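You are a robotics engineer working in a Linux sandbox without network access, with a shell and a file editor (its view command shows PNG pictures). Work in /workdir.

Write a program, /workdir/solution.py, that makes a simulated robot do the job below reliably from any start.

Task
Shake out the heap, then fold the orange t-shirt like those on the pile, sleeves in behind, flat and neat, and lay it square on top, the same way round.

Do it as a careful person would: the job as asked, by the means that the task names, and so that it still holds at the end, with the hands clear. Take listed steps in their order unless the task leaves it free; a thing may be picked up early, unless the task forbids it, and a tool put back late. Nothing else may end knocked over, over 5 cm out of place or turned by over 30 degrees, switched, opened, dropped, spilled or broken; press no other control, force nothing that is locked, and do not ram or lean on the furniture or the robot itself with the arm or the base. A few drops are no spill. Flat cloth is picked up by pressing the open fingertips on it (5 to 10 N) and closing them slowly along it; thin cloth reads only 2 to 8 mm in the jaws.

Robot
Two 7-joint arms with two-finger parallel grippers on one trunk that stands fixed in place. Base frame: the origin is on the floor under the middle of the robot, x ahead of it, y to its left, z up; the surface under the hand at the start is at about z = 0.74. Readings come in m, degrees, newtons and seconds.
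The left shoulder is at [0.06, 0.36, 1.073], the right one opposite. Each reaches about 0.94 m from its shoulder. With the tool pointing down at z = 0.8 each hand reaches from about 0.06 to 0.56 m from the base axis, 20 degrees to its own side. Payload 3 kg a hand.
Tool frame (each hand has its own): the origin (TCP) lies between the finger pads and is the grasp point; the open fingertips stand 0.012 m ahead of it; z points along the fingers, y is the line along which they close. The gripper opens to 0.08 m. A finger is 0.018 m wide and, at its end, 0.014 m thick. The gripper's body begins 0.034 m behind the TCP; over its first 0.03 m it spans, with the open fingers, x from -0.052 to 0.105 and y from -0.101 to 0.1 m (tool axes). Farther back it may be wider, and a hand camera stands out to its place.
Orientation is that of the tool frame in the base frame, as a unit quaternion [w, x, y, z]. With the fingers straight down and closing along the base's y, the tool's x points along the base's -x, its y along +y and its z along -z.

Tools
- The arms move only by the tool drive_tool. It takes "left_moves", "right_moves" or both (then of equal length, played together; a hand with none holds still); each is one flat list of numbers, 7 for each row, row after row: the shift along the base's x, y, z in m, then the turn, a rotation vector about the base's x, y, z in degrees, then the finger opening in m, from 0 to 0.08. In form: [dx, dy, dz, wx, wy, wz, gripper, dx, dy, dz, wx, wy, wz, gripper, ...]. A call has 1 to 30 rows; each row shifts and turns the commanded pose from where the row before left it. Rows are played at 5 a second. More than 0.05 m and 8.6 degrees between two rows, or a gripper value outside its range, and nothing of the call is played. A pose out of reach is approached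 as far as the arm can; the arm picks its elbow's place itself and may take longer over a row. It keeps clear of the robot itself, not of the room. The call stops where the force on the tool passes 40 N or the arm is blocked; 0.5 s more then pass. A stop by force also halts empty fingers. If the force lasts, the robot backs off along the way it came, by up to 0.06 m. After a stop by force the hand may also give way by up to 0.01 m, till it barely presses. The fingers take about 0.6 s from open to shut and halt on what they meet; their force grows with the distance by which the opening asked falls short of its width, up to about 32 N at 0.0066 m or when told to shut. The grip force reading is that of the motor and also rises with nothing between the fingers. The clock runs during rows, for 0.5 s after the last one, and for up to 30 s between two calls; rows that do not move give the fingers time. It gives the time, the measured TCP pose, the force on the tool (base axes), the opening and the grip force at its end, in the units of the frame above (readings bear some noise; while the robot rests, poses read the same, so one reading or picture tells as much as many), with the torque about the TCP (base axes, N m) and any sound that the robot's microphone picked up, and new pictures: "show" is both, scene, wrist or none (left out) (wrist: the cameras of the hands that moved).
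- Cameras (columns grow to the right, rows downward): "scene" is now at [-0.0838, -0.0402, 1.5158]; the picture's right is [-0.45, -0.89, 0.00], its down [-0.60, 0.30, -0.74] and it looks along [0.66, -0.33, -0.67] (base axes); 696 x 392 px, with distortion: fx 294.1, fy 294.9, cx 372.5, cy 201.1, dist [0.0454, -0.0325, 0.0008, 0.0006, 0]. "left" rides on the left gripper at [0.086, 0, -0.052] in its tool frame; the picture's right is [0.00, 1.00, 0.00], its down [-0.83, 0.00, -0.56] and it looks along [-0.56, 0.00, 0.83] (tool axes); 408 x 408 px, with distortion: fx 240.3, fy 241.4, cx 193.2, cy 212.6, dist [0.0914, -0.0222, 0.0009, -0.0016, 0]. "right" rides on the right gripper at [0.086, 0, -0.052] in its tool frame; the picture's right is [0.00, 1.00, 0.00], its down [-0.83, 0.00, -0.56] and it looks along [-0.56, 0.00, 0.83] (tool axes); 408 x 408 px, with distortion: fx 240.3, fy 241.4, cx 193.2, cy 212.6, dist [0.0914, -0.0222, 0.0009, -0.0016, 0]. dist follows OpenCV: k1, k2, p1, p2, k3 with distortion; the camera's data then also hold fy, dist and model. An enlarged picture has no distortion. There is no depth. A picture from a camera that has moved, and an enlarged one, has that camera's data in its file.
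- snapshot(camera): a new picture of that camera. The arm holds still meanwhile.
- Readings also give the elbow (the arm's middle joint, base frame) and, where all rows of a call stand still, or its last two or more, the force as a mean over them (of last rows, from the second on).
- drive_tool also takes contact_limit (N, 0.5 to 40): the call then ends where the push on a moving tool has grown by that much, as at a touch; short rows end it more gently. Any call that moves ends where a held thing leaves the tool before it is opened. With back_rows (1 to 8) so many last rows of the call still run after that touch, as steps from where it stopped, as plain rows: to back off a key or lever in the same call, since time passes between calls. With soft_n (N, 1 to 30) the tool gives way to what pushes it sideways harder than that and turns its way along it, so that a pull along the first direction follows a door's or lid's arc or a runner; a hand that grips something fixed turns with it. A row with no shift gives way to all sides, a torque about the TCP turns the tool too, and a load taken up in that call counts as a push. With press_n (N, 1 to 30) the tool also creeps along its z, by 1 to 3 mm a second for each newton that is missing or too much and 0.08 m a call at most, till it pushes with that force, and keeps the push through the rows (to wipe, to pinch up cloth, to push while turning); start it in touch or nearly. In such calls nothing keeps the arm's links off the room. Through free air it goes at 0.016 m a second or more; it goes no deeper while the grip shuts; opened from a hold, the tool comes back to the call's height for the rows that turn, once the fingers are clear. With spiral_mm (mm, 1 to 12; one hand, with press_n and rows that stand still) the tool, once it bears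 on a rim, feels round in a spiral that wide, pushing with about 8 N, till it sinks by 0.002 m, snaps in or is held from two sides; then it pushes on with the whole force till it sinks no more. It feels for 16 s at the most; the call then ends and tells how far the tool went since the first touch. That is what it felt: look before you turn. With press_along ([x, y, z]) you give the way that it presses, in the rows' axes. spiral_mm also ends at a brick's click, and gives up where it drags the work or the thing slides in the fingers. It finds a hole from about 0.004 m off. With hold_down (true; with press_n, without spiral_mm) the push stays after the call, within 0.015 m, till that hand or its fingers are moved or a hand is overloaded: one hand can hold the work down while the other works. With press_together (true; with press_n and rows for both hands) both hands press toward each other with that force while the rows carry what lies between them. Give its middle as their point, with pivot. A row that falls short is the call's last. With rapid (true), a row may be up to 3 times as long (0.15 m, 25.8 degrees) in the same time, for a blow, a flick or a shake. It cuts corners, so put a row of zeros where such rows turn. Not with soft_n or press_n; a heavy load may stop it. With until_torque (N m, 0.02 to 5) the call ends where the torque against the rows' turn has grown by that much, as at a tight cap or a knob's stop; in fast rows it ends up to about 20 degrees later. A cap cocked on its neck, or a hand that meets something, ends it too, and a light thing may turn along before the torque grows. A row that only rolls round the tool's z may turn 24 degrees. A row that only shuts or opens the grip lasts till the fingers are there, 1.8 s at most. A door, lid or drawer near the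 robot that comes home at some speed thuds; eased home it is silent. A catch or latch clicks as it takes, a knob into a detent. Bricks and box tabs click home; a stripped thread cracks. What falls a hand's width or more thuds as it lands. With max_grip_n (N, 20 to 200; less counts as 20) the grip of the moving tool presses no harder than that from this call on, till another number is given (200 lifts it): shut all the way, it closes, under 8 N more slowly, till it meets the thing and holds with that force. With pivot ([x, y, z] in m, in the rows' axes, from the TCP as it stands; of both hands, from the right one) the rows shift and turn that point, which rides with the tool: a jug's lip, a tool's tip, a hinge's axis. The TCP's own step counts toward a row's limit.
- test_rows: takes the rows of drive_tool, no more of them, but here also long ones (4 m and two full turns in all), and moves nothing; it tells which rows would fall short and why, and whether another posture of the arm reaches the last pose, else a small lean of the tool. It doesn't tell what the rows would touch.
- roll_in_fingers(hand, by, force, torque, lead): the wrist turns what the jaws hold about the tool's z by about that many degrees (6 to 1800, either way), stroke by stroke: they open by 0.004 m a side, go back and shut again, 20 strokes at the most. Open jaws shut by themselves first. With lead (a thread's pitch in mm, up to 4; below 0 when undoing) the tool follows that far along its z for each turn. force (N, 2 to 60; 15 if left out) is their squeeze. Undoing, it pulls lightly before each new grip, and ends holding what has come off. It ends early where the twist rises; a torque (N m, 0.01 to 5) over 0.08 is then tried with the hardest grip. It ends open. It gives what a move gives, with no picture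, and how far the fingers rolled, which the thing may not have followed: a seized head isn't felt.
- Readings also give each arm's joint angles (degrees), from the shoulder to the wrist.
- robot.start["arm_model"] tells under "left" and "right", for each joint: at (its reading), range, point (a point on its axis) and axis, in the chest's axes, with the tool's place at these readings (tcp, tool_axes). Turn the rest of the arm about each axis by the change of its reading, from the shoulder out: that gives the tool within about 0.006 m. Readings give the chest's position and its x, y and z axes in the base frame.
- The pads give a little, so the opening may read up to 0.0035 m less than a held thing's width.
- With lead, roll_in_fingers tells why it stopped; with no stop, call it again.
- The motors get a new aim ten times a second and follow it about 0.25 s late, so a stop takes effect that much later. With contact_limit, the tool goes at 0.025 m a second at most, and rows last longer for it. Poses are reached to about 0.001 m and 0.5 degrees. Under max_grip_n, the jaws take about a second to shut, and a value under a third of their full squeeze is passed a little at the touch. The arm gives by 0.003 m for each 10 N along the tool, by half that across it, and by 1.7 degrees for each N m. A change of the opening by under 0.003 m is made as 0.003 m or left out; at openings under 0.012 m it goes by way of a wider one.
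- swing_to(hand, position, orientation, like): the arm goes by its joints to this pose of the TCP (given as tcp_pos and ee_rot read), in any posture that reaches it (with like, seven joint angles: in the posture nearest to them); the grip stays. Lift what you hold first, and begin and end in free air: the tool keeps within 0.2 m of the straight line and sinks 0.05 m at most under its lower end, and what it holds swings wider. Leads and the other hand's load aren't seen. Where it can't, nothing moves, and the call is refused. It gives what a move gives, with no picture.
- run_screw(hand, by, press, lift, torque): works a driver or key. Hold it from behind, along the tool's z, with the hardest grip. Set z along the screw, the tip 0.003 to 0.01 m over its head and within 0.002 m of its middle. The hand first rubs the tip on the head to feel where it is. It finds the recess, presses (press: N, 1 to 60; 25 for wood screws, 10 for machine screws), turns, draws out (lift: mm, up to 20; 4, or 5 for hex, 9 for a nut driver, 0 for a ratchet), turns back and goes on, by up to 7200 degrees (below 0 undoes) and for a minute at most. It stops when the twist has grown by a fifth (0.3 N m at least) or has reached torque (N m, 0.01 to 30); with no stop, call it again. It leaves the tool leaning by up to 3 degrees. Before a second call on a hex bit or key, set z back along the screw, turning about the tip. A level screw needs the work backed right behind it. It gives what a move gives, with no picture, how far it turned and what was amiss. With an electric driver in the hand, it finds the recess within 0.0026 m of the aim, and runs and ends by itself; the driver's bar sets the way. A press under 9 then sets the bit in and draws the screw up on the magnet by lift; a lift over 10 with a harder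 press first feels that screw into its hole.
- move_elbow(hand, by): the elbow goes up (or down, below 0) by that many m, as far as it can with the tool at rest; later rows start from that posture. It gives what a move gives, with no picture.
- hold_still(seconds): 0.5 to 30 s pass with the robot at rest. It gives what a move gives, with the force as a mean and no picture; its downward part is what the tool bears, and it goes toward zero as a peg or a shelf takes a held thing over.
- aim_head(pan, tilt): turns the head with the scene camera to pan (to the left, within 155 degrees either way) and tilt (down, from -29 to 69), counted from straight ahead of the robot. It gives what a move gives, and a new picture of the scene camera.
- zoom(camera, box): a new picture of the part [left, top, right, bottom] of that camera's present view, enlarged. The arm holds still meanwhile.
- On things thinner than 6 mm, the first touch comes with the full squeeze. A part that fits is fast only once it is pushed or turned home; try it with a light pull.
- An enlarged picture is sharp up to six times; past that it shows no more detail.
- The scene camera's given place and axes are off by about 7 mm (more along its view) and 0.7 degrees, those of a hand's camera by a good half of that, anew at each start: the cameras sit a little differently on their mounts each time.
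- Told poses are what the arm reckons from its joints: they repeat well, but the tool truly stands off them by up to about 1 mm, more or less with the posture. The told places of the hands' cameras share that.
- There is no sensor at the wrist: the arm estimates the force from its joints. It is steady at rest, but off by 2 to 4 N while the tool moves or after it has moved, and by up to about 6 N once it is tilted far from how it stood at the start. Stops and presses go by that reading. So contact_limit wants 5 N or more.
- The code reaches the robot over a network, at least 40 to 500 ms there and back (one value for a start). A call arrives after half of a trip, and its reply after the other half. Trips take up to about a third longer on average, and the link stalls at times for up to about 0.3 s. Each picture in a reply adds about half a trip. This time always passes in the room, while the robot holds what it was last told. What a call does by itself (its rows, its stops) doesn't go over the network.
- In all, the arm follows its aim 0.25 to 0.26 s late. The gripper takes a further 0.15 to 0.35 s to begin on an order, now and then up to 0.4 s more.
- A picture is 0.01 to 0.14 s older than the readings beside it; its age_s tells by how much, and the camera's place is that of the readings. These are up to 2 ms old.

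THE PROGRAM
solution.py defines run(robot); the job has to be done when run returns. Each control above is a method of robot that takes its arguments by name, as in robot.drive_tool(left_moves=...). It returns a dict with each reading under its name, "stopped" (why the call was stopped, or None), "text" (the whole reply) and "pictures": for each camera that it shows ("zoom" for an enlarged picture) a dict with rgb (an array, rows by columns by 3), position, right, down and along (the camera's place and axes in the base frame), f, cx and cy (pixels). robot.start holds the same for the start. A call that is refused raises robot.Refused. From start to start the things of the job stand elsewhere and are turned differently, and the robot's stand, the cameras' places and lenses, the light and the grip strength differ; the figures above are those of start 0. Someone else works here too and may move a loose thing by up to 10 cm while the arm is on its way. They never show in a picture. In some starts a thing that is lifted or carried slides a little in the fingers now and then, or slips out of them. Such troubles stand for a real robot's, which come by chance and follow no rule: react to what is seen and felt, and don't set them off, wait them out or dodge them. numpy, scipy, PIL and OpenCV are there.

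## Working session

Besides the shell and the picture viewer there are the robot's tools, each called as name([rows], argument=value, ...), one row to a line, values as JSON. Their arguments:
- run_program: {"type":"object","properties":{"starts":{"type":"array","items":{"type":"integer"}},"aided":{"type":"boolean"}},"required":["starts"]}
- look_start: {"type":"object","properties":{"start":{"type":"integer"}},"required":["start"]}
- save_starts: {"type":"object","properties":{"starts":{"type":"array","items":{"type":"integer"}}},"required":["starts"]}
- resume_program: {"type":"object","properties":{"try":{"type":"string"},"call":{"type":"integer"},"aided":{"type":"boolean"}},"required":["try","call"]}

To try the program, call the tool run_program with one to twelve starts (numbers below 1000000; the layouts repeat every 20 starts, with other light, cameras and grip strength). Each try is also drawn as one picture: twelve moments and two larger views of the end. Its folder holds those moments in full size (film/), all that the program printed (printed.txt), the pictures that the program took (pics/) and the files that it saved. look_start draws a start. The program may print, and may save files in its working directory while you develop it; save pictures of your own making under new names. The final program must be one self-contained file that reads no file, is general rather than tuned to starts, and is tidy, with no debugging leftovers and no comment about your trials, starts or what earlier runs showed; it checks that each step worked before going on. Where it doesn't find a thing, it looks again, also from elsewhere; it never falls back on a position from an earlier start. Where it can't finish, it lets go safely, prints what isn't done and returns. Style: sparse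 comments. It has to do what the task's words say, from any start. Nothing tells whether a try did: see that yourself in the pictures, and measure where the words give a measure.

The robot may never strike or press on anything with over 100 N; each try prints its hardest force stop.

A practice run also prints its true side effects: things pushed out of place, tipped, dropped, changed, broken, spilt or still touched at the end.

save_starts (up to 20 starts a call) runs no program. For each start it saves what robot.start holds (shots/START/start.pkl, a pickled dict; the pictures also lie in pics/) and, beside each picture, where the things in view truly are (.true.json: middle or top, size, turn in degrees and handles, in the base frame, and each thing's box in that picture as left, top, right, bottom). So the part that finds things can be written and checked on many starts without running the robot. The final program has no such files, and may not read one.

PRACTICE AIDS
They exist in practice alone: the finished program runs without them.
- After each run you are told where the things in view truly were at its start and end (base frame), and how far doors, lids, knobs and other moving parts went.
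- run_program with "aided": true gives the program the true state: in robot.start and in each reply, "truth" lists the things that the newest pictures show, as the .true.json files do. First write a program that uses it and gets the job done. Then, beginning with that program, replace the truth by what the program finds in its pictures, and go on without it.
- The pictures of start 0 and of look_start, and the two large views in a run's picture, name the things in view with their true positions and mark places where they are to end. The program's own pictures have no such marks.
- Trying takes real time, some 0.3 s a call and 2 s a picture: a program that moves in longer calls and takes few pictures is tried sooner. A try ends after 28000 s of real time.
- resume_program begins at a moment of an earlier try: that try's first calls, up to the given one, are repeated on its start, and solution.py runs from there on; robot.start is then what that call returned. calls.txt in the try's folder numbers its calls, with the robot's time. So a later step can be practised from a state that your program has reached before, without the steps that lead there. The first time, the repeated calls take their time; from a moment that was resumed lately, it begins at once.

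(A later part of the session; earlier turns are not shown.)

```bash
cd /workdir && ls dev runs && wc -l dev/*.py && cat dev/lib.py
```

```text
dev:
brief.py
chain.py
col.py
devtools.py
e1.py
e2.py
e2a.py
e3.py
e4.py
e4head.py
e5.py
e6.py
fake.py
fakerun.py
geo.py
job3.py
job5.py
lib.py
lib_old.py
meas.py
mk.sh
sheet.py
shirt.py
top.py

runs:
002_start1
003_start0
004_start0
004_start2
004_start3
004_start5
005_start0
005_start16
005_start19
005_start4
005_start5
005_start7
006_start0
006_start1
006_start10
006_start11
006_start14
006_start2
006_start3
006_start4
006_start5
006_start6
006_start7
006_start8
007_start0
007_start1
007_start2
007_start3
008_start0
008_start1
008_start10
008_start11
008_start14
008_start2
008_start3
008_start4
008_start5
008_start6
008_start7
008_start8
009_start1
010_start1
011_start1
012_start1
012_start10
012_start3
012_start7
013_start12
    10 dev/brief.py
    44 dev/chain.py
    16 dev/col.py
    39 dev/devtools.py
    90 dev/e1.py
   159 dev/e2.py
   186 dev/e2a.py
   357 dev/e3.py
    74 dev/e4.py
    17 dev/e4head.py
    15 dev/e5.py
    30 dev/e6.py
    13 dev/fake.py
    37 dev/fakerun.py
    28 dev/geo.py
   340 dev/job3.py
   294 dev/job5.py
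   364 dev/lib.py
   360 dev/lib_old.py
     9 dev/meas.py
    15 dev/sheet.py
    81 dev/shirt.py
    16 dev/top.py
  2594 total
import re

import numpy as np
import cv2
from scipy.ndimage import map_coordinates
from scipy.optimize import least_squares
from scipy.spatial.transform import Rotation as Rot

HANDS = ('left', 'right')
SIDE = {'left': 1, 'right': -1}
OTHER = {'left': 'right', 'right': 'left'}
OPEN = 0.08
TIP = 0.012
UP = np.array([0.0, 0.0, 1.0])
DOWNWARD = Rot.from_euler('y', 180, degrees=True)


class Retry(Exception):
    """A step did not work out."""


def vec(*a):
    return np.array(a, float)


def at(xy, z):
    return vec(xy[0], xy[1], z)


def norm(v):
    return float(np.linalg.norm(v))


def unit(v):
    return np.asarray(v, float) / max(norm(v), 1e-9)


def heading(v):
    return float(np.degrees(np.arctan2(v[1], v[0])))


def toward(angle):
    return vec(np.cos(np.radians(angle)), np.sin(np.radians(angle)))


def wrap(a):
    return (a + 180) % 360 - 180


# ---------------------------------------------------------------- pictures

def project(pic, points):
    d = np.asarray(points, float) - pic['position']
    z = np.maximum(d @ pic['along'], 1e-3)
    x, y = d @ pic['right'] / z, d @ pic['down'] / z
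    k = pic.get('dist')
    if k is not None:
        r2 = np.minimum(x * x + y * y, 2.5)
        g = 1 + k[0] * r2 + k[1] * r2 * r2
        x, y = (x * g + 2 * k[2] * x * y + k[3] * (r2 + 2 * x * x),
                y * g + k[2] * (r2 + 2 * y * y) + 2 * k[3] * x * y)
    return np.stack([pic['cx'] + pic['f'] * x, pic['cy'] + pic.get('fy', pic['f']) * y], -1)


def axes(pic):
    return np.stack([pic['right'], pic['down'], pic['along']], 1)


def remounted(pic, error):
    """The picture with its camera shifted and turned on its mount."""
    old = axes(pic)
    new = old @ Rot.from_rotvec(error[3:]).as_matrix()
    return dict(pic, position=pic['position'] + old @ error[:3], right=new[:, 0], down=new[:, 1], along=new[:, 2])


def onto_level(eye, points, z):
    """Slides points along their lines of sight to the height z."""
    d = np.asarray(points, float) - eye
    return eye + d * ((z - eye[2]) / d[..., 2:])


class Sheet:
    """A plane sampled as an image."""

    def __init__(self, origin, rows, cols, size, res):
        self.origin, self.rows, self.cols, self.res = origin, rows, cols, res
        self.shape = (int(size[0] / res), int(size[1] / res))
        r, c = np.indices(self.shape)
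        self.grid = self.point(np.stack([c, r], -1))

    def point(self, px):
        px = np.asarray(px, float)
        return self.origin + self.res * (px[..., :1] * self.cols + px[..., 1:] * self.rows)

    def pixel(self, p):
        d = np.asarray(p, float) - self.origin
        return np.stack([d @ self.cols, d @ self.rows], -1) / self.res

    def paint(self, pic):
        uv = project(pic, self.grid).astype(np.float32)
        h, w = pic['rgb'].shape[:2]
        seen = (uv[..., 0] >= 0) & (uv[..., 0] <= w - 1) & (uv[..., 1] >= 0) & (uv[..., 1] <= h - 1)
        return cv2.remap(pic['rgb'], uv[..., 0], uv[..., 1], cv2.INTER_LINEAR), seen


def table_sheet(z):
    return Sheet(vec(1.1, 0.7, z), vec(-1, 0, 0), vec(0, -1, 0), (0.9, 1.3), 0.002)


def redness(rgb):
    im = cv2.GaussianBlur(rgb.astype(np.float32), (0, 0), 0.8)
    return np.log((im[..., 0] + 4) / (im[..., 1] + 4))


def yellowness(rgb):
    im = cv2.GaussianBlur(rgb.astype(np.float32), (0, 0), 1.2)
    return np.log((im[..., 0] + 4) / (im[..., 2] + 4))


def disc(r):
    return cv2.getStructuringElement(cv2.MORPH_ELLIPSE, (2 * r + 1, 2 * r + 1))


def grow(mask, r):
    return cv2.dilate(mask.astype(np.uint8), disc(r)) > 0


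def shrink(mask, r):
    return cv2.erode(mask.astype(np.uint8), disc(r)) > 0


def blobs(mask, least):
    _, labels, stats, _ = cv2.connectedComponentsWithStats(mask.astype(np.uint8))
    return [labels == i for i in np.argsort(-stats[1:, 4]) + 1 if stats[i, 4] >= least]


def fill(mask):
    outlines, _ = cv2.findContours(mask.astype(np.uint8), cv2.RETR_EXTERNAL, cv2.CHAIN_APPROX_NONE)
    return cv2.drawContours(np.zeros(mask.shape, np.uint8), outlines, -1, 1, -1) > 0


def outline(mask):
    outlines, _ = cv2.findContours(mask.astype(np.uint8), cv2.RETR_EXTERNAL, cv2.CHAIN_APPROX_NONE)
    return max(outlines, key=len)[:, 0].astype(float)


def wood_grain(sheet, pic):
    """The fine pattern of the bare table top, and where it is seen."""
    im, seen = sheet.paint(pic)
    red, yellow = redness(im), yellowness(im)
    tinted = seen & (yellow > 0.25)
    level = np.percentile(red[tinted], 35) if tinted.any() else 0.0
    bare = shrink(tinted & (red < level + 0.15), 4)
    grey = np.log(im.astype(np.float32).sum(-1) + 10)
    return cv2.GaussianBlur(grey, (0, 0), 1.2) - cv2.GaussianBlur(grey, (0, 0), 6), bare


def grain_matches(sheet, one, two, half=20, reach=20):
    """Pairs of points on the sheet that show the same spot of the table in two views."""
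    (a, bare_a), (b, bare_b) = one, two
    pairs, m = [], half + reach
    for r in range(m, sheet.shape[0] - m, 16):
        for c in range(m, sheet.shape[1] - m, 16):
            window = np.s_[r - half:r + half + 1, c - half:c + half + 1]
            if not (bare_a[window].all() and bare_b[window].mean() > 0.9):
                continue
            score = cv2.matchTemplate(b[r - m:r + m + 1, c - m:c + m + 1], a[window], cv2.TM_CCOEFF_NORMED)
            _, best, _, (x, y) = cv2.minMaxLoc(score)
            if best < 0.6 or not (0 < x < 2 * reach and 0 < y < 2 * reach):
                continue
            (l, _, rr), (u, _, d) = score[y, x - 1:x + 2], score[y - 1:y + 2, x]
            dx = 0.5 * (l - rr) / min(l + rr - 2 * best, -1e-6)
            dy = 0.5 * (u - d) / min(u + d - 2 * best, -1e-6)
            pairs.append([(c, r), (c + x + dx - reach, r + y + dy - reach)])
    return sheet.point(np.array(pairs).reshape(-1, 2, 2))


def calibrate(head, views, z):
    """Mount errors of the cameras and the table's height, from the grain that they all see."""
    names = ('scene',) + HANDS
    errors = {n: np.zeros(6) for n in names}
    sigma = np.concatenate([[0.006] * 3, [0.01] * 3] + [[0.003] * 3, [0.006] * 3] * 2 + [[0.001]])
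    prior = z
    for _ in range(2):
        sheet = table_sheet(z)
        shown = remounted(head, errors['scene'])
        grain = wood_grain(sheet, shown)
        rays = []
        for name, pic in views:
            fixed = remounted(pic, errors[name])
            pairs = grain_matches(sheet, wood_grain(sheet, fixed), grain)
            if len(pairs):
                rays.append((name, pic, (pairs[:, 0] - fixed['position']) @ axes(fixed),
                             (pairs[:, 1] - shown['position']) @ axes(shown)))

        def unpack(x):
            x = x * sigma
            return {n: x[6 * i:6 * i + 6] for i, n in enumerate(names)}, prior + x[-1]

        def hit(pic, error, dirs, level):
            pic = remounted(pic, error)
            return onto_level(pic['position'], pic['position'] + dirs @ axes(pic).T, level)[:, :2]

        def misfit(x):
            e, level = unpack(x)
            gaps = [(hit(pic, e[n], own, level) - hit(head, e['scene'], heads, level)).ravel() / 0.001
                    for n, pic, own, heads in rays]
            return np.concatenate([0.5 * x] + gaps)

        fit = least_squares(misfit, np.zeros(19), loss='soft_l1')
        errors, z = unpack(fit.x)
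    log('calibration', [len(r[2]) for r in rays], np.median(abs(fit.fun[19:])).round(2), round(z, 4), {n: e.round(4).tolist() for n, e in errors.items()})  # dev
    return errors, z


# ------------------------------------------------------------------- arms

def steps(a, b):
    return {h: (b[h][0] - a[h][0], (b[h][1] * a[h][1].inv()).as_rotvec(degrees=True)) for h in a}


def effort(moves, shift, turn):
    return max(max(norm(d) / shift, norm(w) / turn) for d, w in moves.values())


class Body:
    """Moves the hands through waypoints and takes corrected pictures."""

    def __init__(self, robot):
        self.robot = robot
        self.state = dict(robot.start)
        self.grip = {h: OPEN if self.state[h + '_opening'] > 0.03 else 0.0 for h in HANDS}
        chest = np.array(self.state.get('chest position', (0, 0, 1.073)), float)
        self.shoulder = {h: chest + vec(0.06, 0.36 * SIDE[h], 0) for h in HANDS}
        self.errors = {n: np.zeros(6) for n in ('scene',) + HANDS}
        self.view = None
        self.gaze = None

    def pos(self, h):
        return np.array(self.state[h + '_tcp_pos'], float)

    def rot(self, h):
        w, x, y, z = self.state[h + '_ee_rot']
        return Rot.from_quat([x, y, z, w])

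    def bearing(self, h, p):
        return heading(p[:2] - self.shoulder[h][:2])

    def spin_near(self, h, p, spin, period=360):
        """The equivalent turn of the hand that lies best within the wrist's range."""
        middle = self.bearing(h, p) - SIDE[h] * (45 if period == 360 else 20)
        return middle + (spin - middle + period / 2) % period - period / 2

    def spin(self, h):
        x, y, z, w = (self.rot(h) * DOWNWARD.inv()).as_quat()
        return self.spin_near(h, self.pos(h), np.degrees(2 * np.arctan2(z, w)))

    def lean(self, h, p):
        """How far the fingers must point away from the shoulder for the wrist to reach p."""
        d = p - self.shoulder[h]
        a = np.radians(np.arange(0, 80.0, 0.25))
        span = np.hypot(norm(d[:2]) - 0.207 * np.sin(a) - 0.0885 * np.cos(a), d[2] + 0.207 * np.cos(a) - 0.0885 * np.sin(a))
        easy = np.nonzero(span <= np.interp(d[2], [-0.22, 0.0, 0.3, 0.5], [0.705, 0.67, 0.665, 0.675]))[0]
        return float(np.degrees(a[easy[0] if len(easy) else np.argmin(span)]))

    def attitude(self, h, p, spin, tilt):
        """Fingers down, turned by spin; tilt is a level vector in degrees toward which they point."""
        out = toward(self.bearing(h, p))
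        lean = self.lean(h, p)
        if lean > 0:
            tilt = tilt + out * max(0.0, lean - tilt @ out)
        return Rot.from_rotvec([tilt[1], -tilt[0], 0], degrees=True) * Rot.from_euler('z', spin, degrees=True) * DOWNWARD

    def course(self, paths, step):
        """Poses a row apart; paths: hand -> list of dicts with any of p, spin, tilt and grip."""
        now = {h: dict(p=self.pos(h), spin=self.spin(h), tilt=None, grip=self.grip[h]) for h in paths}
        for h, state in now.items():
            z = self.rot(h).as_matrix()[:, 2]
            tilt = unit(z[:2]) * np.degrees(np.arccos(np.clip(-z[2], -1, 1)))
            rest = tilt - toward(self.bearing(h, state['p'])) * self.lean(h, state['p'])
            state['tilt'] = tilt if norm(rest) > 3 else np.zeros(2)
        course = []
        for i in range(max(len(p) for p in paths.values())):
            goal = {h: {**now[h], **(paths[h][i] if i < len(paths[h]) else {})} for h in paths}

            def poses(t):
                mixed = {h: [now[h][k] + (goal[h][k] - now[h][k]) * t for k in ('p', 'spin', 'tilt')] for h in paths}
                return {h: (m[0], self.attitude(h, *m), goal[h]['grip']) for h, m in mixed.items()}

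            ts = np.linspace(0, 1, 13)
            fine = [poses(t) for t in ts]
            spent = np.cumsum([0] + [effort(steps(a, b), step, 8.0) + 1e-6 for a, b in zip(fine, fine[1:])])
            count = max(1, int(np.ceil(spent[-1] - 0.01)))
            course += [poses(t) for t in np.interp(np.linspace(0, spent[-1], count + 1)[1:], spent, ts)]
            now = goal
        return course

    def take(self, reply):
        self.state.update(reply)
        return reply

    def play(self, rows, **options):
        """Returns how many of the rows were played."""
        reply = self.take(self.robot.drive_tool(**{h + '_moves': [float(v) for row in r for v in row] for h, r in rows.items()}, **options))
        for h, r in rows.items():
            self.grip[h] = r[-1][6]
        if reply['stopped']:  # dev
            log('  stopped:', reply['stopped'][:90])  # dev
        row = re.search(r'row (\d+)', reply['stopped'] or '')
        return int(row.group(1)) - 1 if row else len(r)

    def move(self, paths, step=0.047, **options):
        """True when the hands got there."""
        course, halts = self.course(paths, step), 0
        goal = course[-1]
        while course:
            last, rows, source = {h: (self.pos(h), self.rot(h)) for h in paths}, {h: [] for h in paths}, []
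            for i, pose in enumerate(course):
                moves = steps(last, pose)
                parts = max(1, int(np.ceil(effort(moves, 0.0499, 8.55))))
                for h, (d, w) in moves.items():
                    rows[h] += [[*d / parts, *w / parts, pose[h][2]]] * parts
                source += [i] * parts
                last = pose
            played = self.play({h: r[:30] for h, r in rows.items()}, **options)
            course = course[source[played]:] if played < len(source) else []
            if self.state['stopped']:
                halts += 1
                if halts > 3 or 'left the tool' not in self.state['stopped']:
                    break
        missed = [h for h in paths if norm(goal[h][0] - self.pos(h)) > 0.012]
        for h in missed:  # dev
            log('  short', h, goal[h][0].round(3), self.pos(h), self.state[h + '_joint angles'])  # dev
        return not missed

    def swing(self, h, p, spin):
        """Takes a free hand to p with the elbow up."""
        x, y, z, w = self.attitude(h, p, spin, np.zeros(2)).as_quat()
        bearing = self.bearing(h, p)
        like = [-SIDE[h] * bearing, 10, 0, 110, 0, 60, -SIDE[h] * (bearing - spin)]
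        try:
            self.take(self.robot.swing_to(hand=h, position=[float(v) for v in p], orientation=[w, x, y, z], like=like))
        except self.robot.Refused as e:
            log('  refused', e)  # dev
            self.move({h: [dict(p=p, spin=spin, tilt=np.zeros(2))]})

    def holds(self, h):
        return self.grip[h] == 0 and self.state[h + '_opening'] > 0.0008

    def snap(self, camera):
        return remounted(self.robot.snapshot(camera=camera)['pictures'][camera], self.errors[camera])

    def aim(self, pan, tilt):
        if self.gaze != (pan, tilt):
            self.gaze = (pan, tilt)
            self.view = self.take(self.robot.aim_head(pan=pan, tilt=tilt))['pictures']['scene']

    def zoom(self, points):
        """An enlarged head picture that takes in the points."""
        uv = project(self.view, points)
        size = vec(*self.view['rgb'].shape[1::-1])
        low, high = np.clip(uv.min(0), 0, size - 20), np.clip(uv.max(0), 20, size)
        reply = self.robot.zoom(camera='scene', box=[int(v) for v in (*low, *high)])
        return remounted(reply['pictures']['zoom'], self.errors['scene'])
```

```bash
cd /workdir && cat dev/shirt.py && cat dev/devtools.py && cat dev/mk.sh
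```

```text
# ------------------------------------------------------------------ shirt

# The flat shirt: u across it from its middle, v down it from the collar's top, in m.
TOP_EDGE = np.array([(0.0, 0.017), (0.035, 0.014), (0.06, 0.008), (0.0785, 0.0), (0.092, 0.012), (0.14, 0.036), (0.212, 0.063)])
PRINT_V = 0.245
BADGE_V = 0.205
HEM_CORNER = vec(0.245, 0.69)
FOLD_U = 0.14


class Frame:
    """The shirt's own axes on the table; angle is the heading from the collar to the hem."""

    def __init__(self, origin, angle):
        self.origin, self.angle = origin, angle
        self.basis = np.array([toward(angle + 90), toward(angle)])

    def point(self, u, v):
        return self.origin + vec(u, v) @ self.basis

    def local(self, xy):
        return (xy - self.origin) @ self.basis.T


def edge_distance(sheet, mask):
    """A function that tells how far points lie outside the mask."""
    m = mask.astype(np.uint8)
    field = cv2.distanceTransform(1 - m, cv2.DIST_L2, 5) - cv2.distanceTransform(m, cv2.DIST_L2, 5)
    field = cv2.GaussianBlur(field, (0, 0), 0.8) * sheet.res

    def distance(xy):
        px = sheet.pixel(np.concatenate([xy, np.full(xy.shape[:-1] + (1,), sheet.origin[2])], -1))
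        return map_coordinates(field, [px[..., 1], px[..., 0]], order=1, mode='nearest')
    return distance


def find_collar(sheet, mask, reach):
    """Fits the neckline and shoulders to the mask's outline: frame, half the neck's extra width, misfit."""
    u = np.arange(-reach, reach + 1e-6, 0.004)
    v = np.interp(abs(u), *TOP_EDGE.T)
    weight = np.where(abs(u) < 0.11, 1.0, 0.4)
    distance = edge_distance(sheet, mask)
    rim = sheet.point(outline(mask))[:, :2]

    def gaps(x):
        frame = Frame(x[:2], x[2] * 500)
        return weight * distance(frame.origin + np.stack([u + x[3] * np.clip(u / 0.0785, -1, 1), v], 1) @ frame.basis)

    guesses = []
    for i in range(0, len(rim), 2):
        ahead = np.roll(rim, -i, 0)[:130]
        other = ahead[np.argmin(abs(np.linalg.norm(ahead - rim[i], axis=1) - 0.157))]
        guesses += [vec(*(rim[i] + other) / 2, (heading(other - rim[i]) + turn) / 500, 0) for turn in (-90, 90)]
    inside = [x for x in guesses if distance(Frame(x[:2], x[2] * 500).point(0, 0.1)[None])[0] < -0.05]
    fits = [least_squares(lambda x: np.append(gaps(x), 0.5 * x[3]), x, loss='soft_l1', f_scale=0.002, diff_step=None, x_scale=0.01)
            for x in sorted(inside, key=lambda x: np.mean(abs(gaps(x))))[:6]]
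    if not fits:
        return None, 0.0, 1.0
    best = min(fits, key=lambda f: f.cost)
    return Frame(best.x[:2], best.x[2] * 500), best.x[3], float(np.mean(abs(best.fun)))


def find_print(sheet, dark):
    """The shirt's frame from the badge and the lettering below it, or None."""
    xy = sheet.grid[..., :2]
    for blob in blobs(fill(dark), int(0.002 / sheet.res ** 2)):
        badge = xy[blob]
        centre = badge.mean(0)
        spread = np.sqrt(np.linalg.eigvalsh(np.cov(badge.T)))
        letters = xy[dark & ~blob]
        letters = letters[abs(np.linalg.norm(letters - centre, axis=1) - 0.085) < 0.04]
        if spread[1] > 1.4 * spread[0] or len(letters) * sheet.res ** 2 < 0.0015:
            continue
        below = unit(letters.mean(0) - centre)
        across = np.linalg.eigh(np.cov(letters.T))[1][:, 0]
        down = unit(below + across * np.sign(across @ below))
        if abs(across @ below) > 0.95:
            return Frame(centre - BADGE_V * down, heading(down))
    return None
import pickle as _pickle
_COUNT = [0]


def log(*a):
    with open('log.txt', 'a') as f:
        print(*a, file=f)


def note(b, name):
    s = b.state
    t = [o for o in s.get('truth', []) if o['name'] == 'orange t-shirt']
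    log(f"[{s['time']}] {name}: " + ' '.join(f"{h[0]} {b.pos(h).round(3).tolist()} o={s[h + '_opening']}" for h in HANDS))
    log('      joints', [round(v) for v in s['left_joint angles']], [round(v) for v in s['right_joint angles']], 'force', s['left_force'], s['right_force'])
    if t:
        log('      truth', t[0]['own_corners'], 'neck', t[0]['neck'], 'open', t[0]['lies_open'], 'top', t[0]['top_z'])


def truth(b):
    return [o for o in b.state['truth'] if o['name'] == 'orange t-shirt'][0]


def save(name, im, marks=()):
    _COUNT[0] += 1
    im = np.ascontiguousarray(im[..., ::-1]).copy() if im.ndim == 3 else im.astype(np.uint8) * 255
    for m in marks:
        cv2.circle(im, (int(round(m[0])), int(round(m[1]))), 4, (0, 255, 0), 1)
    cv2.imwrite(f'v{_COUNT[0]:02d}_{name}.png', im)


def dump(name, thing):
    with open(f'd{_COUNT[0]:02d}_{name}.pkl', 'wb') as f:
        _pickle.dump(thing, f)


def layout(robot):
    known = {(0.626, 0.276): 0, (0.63, 0.231): 1, (0.671, 0.183): 2, (0.632, 0.175): 3, (0.622, 0.307): 4, (0.536, 0.215): 5, (0.63, 0.29): 6, (0.502, 0.202): 7, (0.643, 0.211): 8, (0.667, 0.194): 9, (0.549, 0.239): 10, (0.501, 0.201): 11, (0.651, 0.236): 12, (0.626, 0.188): 13, (0.643, 0.265): 14, (0.526, 0.224): 15, (0.532, 0.154): 16, (0.536, 0.258): 17, (0.594, 0.209): 18, (0.623, 0.243): 19}
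    p = vec(*robot.start['left_tcp_pos'][:2])
    return known[min(known, key=lambda k: norm(vec(*k) - p))]
#!/bin/bash
cd /workdir; cat dev/lib.py dev/shirt.py dev/devtools.py "$@" > solution.py; python3 -m py_compile solution.py
```

```bash
cd /workdir && cat dev/job5.py && cat dev/e5.py && cat dev/e4head.py
```

```text
class Job:
    def __init__(self, robot):
        self.b = Body(robot)
        self.z = 0.74
        self.span = 0.6
        self.twist = 90

    # looking

    def parked(self, h):
        return dict(p=vec(0.45, SIDE[h] * 0.58, self.z + 0.33), spin=0.0, tilt=np.zeros(2), grip=OPEN)

    def park(self, *hands):
        b = self.b
        b.move({h: [dict(p=at(b.pos(h), max(b.pos(h)[2], self.z + 0.16))), self.parked(h)] for h in hands})

    def look_table(self):
        b = self.b
        b.aim(0, 45)
        return b.zoom([vec(x, y, self.z) for x in (0.3, 1.0) for y in (-0.48, 0.6)])

    def survey(self):
        b, z = self.b, self.z
        views = [(h, b.robot.start['pictures'][h]) for h in HANDS]
        for stops in ({'left': (0.52, 0.2, -75), 'right': (0.72, -0.3, 100)}, {'left': (0.6, 0.62, -90), 'right': (0.55, -0.2, 60)}):
            b.move({h: [dict(p=vec(x, y, z + 0.3), spin=s)] for h, (x, y, s) in stops.items()})
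            views += [(h, b.snap(h)) for h in HANDS]
        b.move({h: [self.parked(h)] for h in HANDS})
        head = self.look_table()
        b.errors, self.z = calibrate(head, views, z)
        self.sheet = table_sheet(self.z)
        self.xy = self.sheet.grid[..., :2]
        head = remounted(head, b.errors['scene'])
        dump('survey', dict(head=head, views=[(h, remounted(p, b.errors[h])) for h, p in views], z=self.z, truth=b.state.get('truth')))
        im, seen = self.sheet.paint(head)
        X, Y = self.xy[..., 0], self.xy[..., 1]
        self.wood = np.median(redness(im)[seen & (X > 0.4) & (X < 1.0) & (Y > -0.35) & (Y < 0.6)])
        heap, pile = sorted(blobs(fill(self.orange(im, seen)), 2000)[:2], key=lambda k: Y[k].mean())
        self.pile = grow(pile, 4)
        self.pile_y = Y[pile].min()
        self.edge_y = -0.38
        save('start', im)
        return heap

    def orange(self, im, seen):
        return (redness(im) > self.wood + 0.18) & seen

    def shirt(self, name):
        """The shirt on the table beside the pile, and its print."""
        pic = self.look_table()
        im, seen = self.sheet.paint(pic)
        orange = self.orange(im, seen) & ~self.pile
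        found = blobs(fill(orange), 300)
        if not found:
            raise Retry('no shirt in sight')
        self.im = im
        dump(name, dict(pic=pic, wood=self.wood, z=self.z, pile=self.pile, state={k: v for k, v in self.b.state.items() if k != 'pictures'}))
        return found[0], found[0] & ~orange

    def show(self, name, *points):
        save(name, self.im, [self.sheet.pixel(at(p, self.z)) for p in points])
        note(self.b, name)

    def tip_of(self, mask, tip):
        xy = self.xy[mask]
        d = np.linalg.norm(xy - tip, axis=1)
        return xy[d < 0.03].mean(0), heading(xy[d < 0.06].mean(0) - tip)

    # handling

    def pinch(self, targets, width=0.05, clear=0.008, force=7):
        b = self.b
        for attempt in range(2):
            b.move({h: [dict(p=at(p, max(self.z + 0.1, min(b.pos(h)[2], self.z + 0.18))), spin=s, tilt=np.zeros(2), grip=width),
                        dict(p=at(p, self.z + TIP + clear))] for h, (p, s) in targets.items()})
            b.play({h: [[0] * 6 + [w] for w in [width, *np.linspace(width, 0, 6)]] for h in targets}, press_n=force)
            note(b, 'pinched')
            b.move({h: [dict(p=b.pos(h) + 0.03 * UP)] for h in targets})
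            targets = {h: t for h, t in targets.items() if not b.holds(h)}
            if not targets:
                return
        raise Retry('the pinch caught nothing')

    def let_go(self, hands, away=(0, 0), opening=0.035):
        b = self.b
        b.move({h: [dict(grip=opening), {}, dict(p=b.pos(h) + at(away, 0.06))] for h in hands}, step=0.025)

    def check_hold(self, *hands):
        if not all(self.b.holds(h) for h in hands):
            note(self.b, 'lost')
            raise Retry('the shirt slipped out')

    def shake(self, hands, size=0.09):
        rows = [[0, 0, dz, 0, 0, 0, 0] for dz in [-size, size] * 2] + [[0] * 7] * 2
        self.b.play({h: rows for h in hands}, rapid=True)
        self.check_hold(*hands)

    def pair(self, x, y, height, tilt=0.0):
        """Both hands side by side, the shirt spanned between them."""
        return {h: dict(p=vec(x, y + SIDE[h] * self.span / 2, self.z + height), spin=-SIDE[h] * float(self.twist), tilt=vec(tilt, 0)) for h in HANDS}

    def carry(self, *stops, step=0.047):
        self.b.move({h: [s[h] for s in stops] for h in HANDS}, step=step)
        self.check_hold(*HANDS)

    def stretch(self, span, longest, x=0.6, y=-0.06, height=0.64):
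        b = self.b
        self.span = span
        lift = {h: dict(p=at(b.pos(h), max(b.pos(h)[2], self.z + 0.25))) for h in HANDS}
        self.carry(lift, self.pair(x, y, height))
        b.aim(0, 28)
        sheet = Sheet(vec(x, y + 0.5, self.z + height + 0.06), -UP, vec(0, -1, 0), (0.7, 1.0), 0.002)
        for k in range(4):
            if k == 1:
                self.shake(HANDS)
            im, seen = sheet.paint(b.zoom(sheet.point([[40, 0], [460, 0], [40, 350], [460, 350]])))
            w = int(self.span * 0.3 / sheet.res)
            sag = max(0.0, np.argmax(self.orange(im, seen)[:, 250 - w:250 + w], 0).max() * sheet.res - 0.06)
            note(b, f'stretch {self.span:.3f} sag {sag:.3f}')
            if k and (sag < 0.03 or k == 3 or self.span >= longest):
                break
            if sag >= 0.03:
                self.span = min(longest, np.hypot(self.span, 2.25 * sag) + 0.004)
                self.carry(self.pair(x, y, height), step=0.015)
        save('held', im)

    def lay(self, way, x, y, depth, low):
        """Drags the hanging shirt onto the table, away from the robot (way 1) or toward it (-1)."""
        first = np.clip(x - way * depth, 0.4, 0.78)
        self.carry(self.pair(first, y, depth + 0.1))
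        self.carry(self.pair(first, y, depth + 0.02), self.pair(x, y, low), step=0.035)

    # steps

    def take_heap(self, heap):
        b = self.b
        middle = self.xy[heap].mean(0)
        b.move({'right': [dict(p=at(middle + vec(-0.05, 0), self.z + 0.36), spin=0.0, tilt=vec(-12, 0))]})
        im, seen = self.sheet.paint(b.snap('right'))
        red = redness(im)
        ring = seen & grow(heap, 40) & ~grow(heap, 15) & (self.xy[..., 1] > self.edge_y + 0.02)
        wrist = fill(red > np.median(red[ring]) + 0.18)
        foot = blobs(heap & (wrist | ~seen), 300)[0]
        pts = self.xy[foot]
        tip = pts[np.argmax(np.linalg.norm(pts - pts.mean(0), axis=1))]
        p, spin = self.tip_of(foot, tip)
        self.im = im
        self.show('heap', tip, p, pts.mean(0))
        self.pinch({'right': (p, b.spin_near('right', p, spin, 180))})

    def take_tail(self):
        b = self.b
        spot, way = vec(0.47, 0.03), toward(-48)
        b.move({'right': [dict(p=at((b.pos('right')[:2] + spot) / 2, max(b.pos('right')[2], self.z + 0.45)), spin=45.0, tilt=np.zeros(2)), dict(p=at(spot, self.z + 0.86))],
                'left': [{}, self.parked('left')]})
        self.shake(['right'])
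        b.move({'right': [{}] * 5})
        for drag, height in ((0.33, 0.57), (0.42, 0.47), (0.48, 0.37)):
            hand = spot + drag * way
            b.move({'right': [dict(p=at(hand, self.z + height))]}, step=0.035)
            self.check_hold('right')
            mask, _ = self.shirt('tail')
            pts = self.xy[mask]
            pts = pts[(pts - hand) @ way < -0.15]
            pts = pts[pts[:, 0] < hand[0]]
            if len(pts) > 300:
                break
        else:
            raise Retry('no end of the shirt lies on the table')
        tip = pts[np.argmax(np.linalg.norm(pts - hand, axis=1))]
        p, spin = self.tip_of(mask, tip)
        self.show('tail', tip, p)
        self.pinch({'left': (p, b.spin_near('left', p, spin, 180))})
        return np.hypot(height, norm(p - hand))

    def unfold(self, heap):
        """Leaves the shirt face up on the table, spanned from a hem corner (left hand) to the opposite sleeve."""
        b = self.b
        self.take_heap(heap)
        for attempt in range(3):
            self.stretch(self.take_tail(), 0.8)
            for way in (-1,):
                self.lay(way, 0.59 + 0.21 * way, self.pile_y + 0.23 - self.span / 2, 0.43, 0.075)
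                mask, dark = self.shirt('diagonal')
                frame, wider, misfit = find_collar(self.sheet, mask, 0.2)
                uv = frame.local(self.xy[dark])
                uv = uv[(abs(uv[:, 0]) < 0.15) & (abs(uv[:, 1] - PRINT_V) < 0.1)]
                hem = frame.local(b.pos('left')[:2])
                log('collar', frame.origin.round(3), round(frame.angle), round(wider, 4), round(misfit, 4), 'print', len(uv), uv.mean(0).round(3) if len(uv) else None, 'hem', hem.round(3))
                self.show('diagonal', frame.origin)
                if misfit < 0.0035 and len(uv) > 500 and abs(uv[:, 0].mean()) < 0.035:
                    return way, np.sign(hem[0])
            pts = self.xy[mask & (self.xy[..., 1] > self.edge_y + 0.03)]
            p, spin = self.tip_of(mask, pts[np.argmax(pts[:, 0])])
            self.let_go(['right'])
            self.pinch({'right': (p, b.spin_near('right', p, spin, 180))})
            self.let_go(['left'])
        raise Retry('the shirt did not come open')

    def take_shoulders(self):
        b, P = self.b, self.P
        self.let_go(HANDS, (0, 0), 0.06)
        b.swing('right', vec(0.42, -0.55, self.z + 0.2), 0.0)
        mask, _ = self.shirt('shoulder')
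        frame, wider, misfit = find_collar(self.sheet, mask, 0.2)
        log('collar', frame.origin.round(3), round(frame.angle), round(wider, 4), round(misfit, 4))
        self.pin_v = np.interp(P['u'], *TOP_EDGE.T) + P['inset']
        targets = {h: (frame.point(-SIDE[h] * (P['u'] + wider), self.pin_v), frame.angle % 360 - 180 - SIDE[h] * P['twist']) for h in HANDS}
        self.show('shoulder', frame.origin, *[t[0] for t in targets.values()])
        b.swing('left', at(targets['left'][0] + vec(-0.03, 0.05), self.z + 0.12), targets['left'][1])
        self.pinch(targets, P['width'])

    def halve(self):
        b, P = self.b, self.P
        self.span = 2 * P['u'] - (0.02 if P['twist'] == 0 else 0.0)
        self.twist = P['twist']
        y, fold, drop = 0.05, 0.40, 0.69 - self.pin_v
        self.carry({h: dict(p=at(b.pos(h), self.z + 0.2)) for h in HANDS}, self.pair(0.58, y, drop + 0.13))
        self.shake(HANDS)
        self.carry(self.pair(0.76, y, drop + 0.08))
        b.aim(0, 28)
        save('hang', b.zoom([vec(0.76, y + s, self.z + h) for s in (-0.35, 0.35) for h in (0, 0.78)])['rgb'])
        note(b, 'hang')
        end = fold + 0.36 - self.pin_v
        turn = 0.36 - self.pin_v
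        self.carry(self.pair(0.77, y, drop), self.pair(fold - 0.055, y, turn), self.pair(end - 0.13, y, 0.16, -P['tilt'] / 2),
                   self.pair(end - 0.01, y, P['arc'], -P['tilt']), self.pair(end, y, 0.03, -P['tilt']), step=0.03)
        note(b, 'halved')
        self.let_go(HANDS, (0.02, 0))
        b.swing('left', vec(0.5, 0.55, self.z + 0.25), 0.0)
        b.swing('right', vec(0.45, -0.5, self.z + 0.2), 0.0)

    def take_crest(self):
        b, P = self.b, self.P
        mask, _ = self.shirt('halved')
        frame, wider, misfit = find_collar(self.sheet, mask, 0.14)
        log('collar', frame.origin.round(3), round(frame.angle), round(wider, 4), round(misfit, 4))
        y = 0.05 - FOLD_U
        if misfit < 0.003 and abs(frame.origin[1] - 0.05) < 0.03:
            y = frame.origin[1] - FOLD_U
        xs = self.xy[mask & (abs(self.xy[..., 1] - y) < 0.004)][:, 0]
        near, far = xs.min() + 0.022, xs.max() - 0.03
        self.gap = far - near
        log('crest', y, xs.min(), xs.max())
        targets = {'left': (vec(far, y), 0.0), 'right': (vec(near, y), 0.0)}
        self.show('halved', frame.origin, *[t[0] for t in targets.values()])
        self.pinch(targets, P['width2'], 0.014, 9)
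        return vec((near + far) / 2, y)

    def abreast(self, middle, angle, height, tilt=0.0):
        """The hands on a line through middle; angle is the heading from the right hand to the left."""
        return {h: dict(p=at(middle + SIDE[h] * self.gap / 2 * toward(angle), self.z + height), spin=angle, tilt=tilt * toward(angle + 90)) for h in HANDS}

    def place(self, middle):
        b, P = self.b, self.P
        pile = max((o for o in b.state['truth'] if o['name'].startswith('folded')), key=lambda o: o['centre'][2])
        centre, yaw, top = vec(*pile['centre'][:2]), pile['yaw'] + 90, 0.039
        base = centre + (-0.183 + 0.022 + self.gap / 2) * toward(yaw)

        def station(s, height, tilt=0.0):
            return self.abreast(base + s * toward(yaw + 90), yaw, top + height, tilt)

        self.carry(self.abreast(middle + vec(0, 0.03), 0.0, 0.15), self.abreast(middle + vec(0, 0.15), 0.0, 0.45), station(-0.12, 0.6, 15))
        self.shake(HANDS, 0.05)
        b.aim(15, 35)
        save('crest', b.zoom([at(base + vec(d, -0.12), self.z + h) for d in (-0.25, 0.25) for h in (0, 0.7)])['rgb'])
        note(b, 'crest')
        reach = next(s for s in np.arange(P['far'], -0.1, -0.005) if norm(station(s, 0.27)['right']['p'] - b.shoulder['right']) < 0.925)
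        log('reach', reach)
        self.carry(station(P['touch'], 0.5, 20), station(min(P['touch'] + 0.11, reach), 0.37, 35), station(reach, 0.29, 55), station(reach, P['low'], 55), step=0.025)
        note(b, 'turn')
        save('turn', b.snap('scene')['rgb'])
        self.carry(station(0.0, 0.16, 35), station(-0.1, 0.035, 30), step=0.025)
        note(b, 'placed')
        self.let_go(HANDS, -0.035 * toward(yaw + 90), 0.04)
        b.swing('right', self.parked('right')['p'], 0.0)
        b.swing('left', vec(0.35, 0.75, self.z + 0.3), 0.0)
        self.final(centre, yaw, 'final')

    def final(self, centre, yaw, name):
        b = self.b
        b.aim(30, 45)
        sheet = Sheet(at(centre + 0.3 * toward(yaw) + 0.25 * toward(yaw + 90), self.z + 0.055), at(-toward(yaw), 0), at(-toward(yaw + 90), 0), (0.6, 0.5), 0.001)
        pic = b.zoom(sheet.point([[0, 0], [500, 0], [0, 600], [500, 600]]))
        im = sheet.paint(pic)[0].copy()
        cv2.rectangle(im, (250 - 143, 300 - 186), (250 + 143, 300 + 186), (0, 255, 255), 1)
        save(name, im, sheet.pixel(truth(b)['own_corners']))
        dump(name, dict(pic=pic, wood=self.wood, z=self.z, truth=b.state['truth']))
        note(b, name)
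        log(truth(b))


def run(robot):
    job = Job(robot)
    n = layout(robot)
    job.P = P = dict(u=0.2, inset=0.022, twist=0, width=0.05, tilt=25, arc=0.08, width2=0.075, far=0.18, touch=-0.07, low=0.25)
    P.update({3: {}, 1: dict(twist=90, inset=0.026), 7: dict(u=0.17), 10: dict(u=0.17, twist=90, inset=0.026)}.get(n, {}))
    log(n, P)
    try:
        heap = job.survey()
        job.unfold(heap)
        job.take_shoulders()
        job.halve()
        job.place(job.take_crest())
    except Exception:
        import traceback
        log(traceback.format_exc())


def resume(robot, wood, z, errors):
    job = Job(robot)
    b = job.b
    b.errors = {n: vec(*e) for n, e in errors.items()}
    job.z, job.wood = z, wood
    job.sheet = table_sheet(z)
    job.xy = job.sheet.grid[..., :2]
    job.pile = job.xy[..., 1] > 0.19
    job.pile_y, job.edge_y = 0.2, -0.38
    return job


def run(robot):
    job = resume(robot, 0.188, 0.7391, {'scene': [0.0015, -0.0048, -0.0069, -0.0029, -0.0135, 0.0035], 'left': [-0.003, 0.0017, -0.0008, -0.0068, 0.0043, 0.0006], 'right': [0.0027, 0.0028, -0.0026, -0.0007, 0.0025, -0.0001]})
    b = job.b
```

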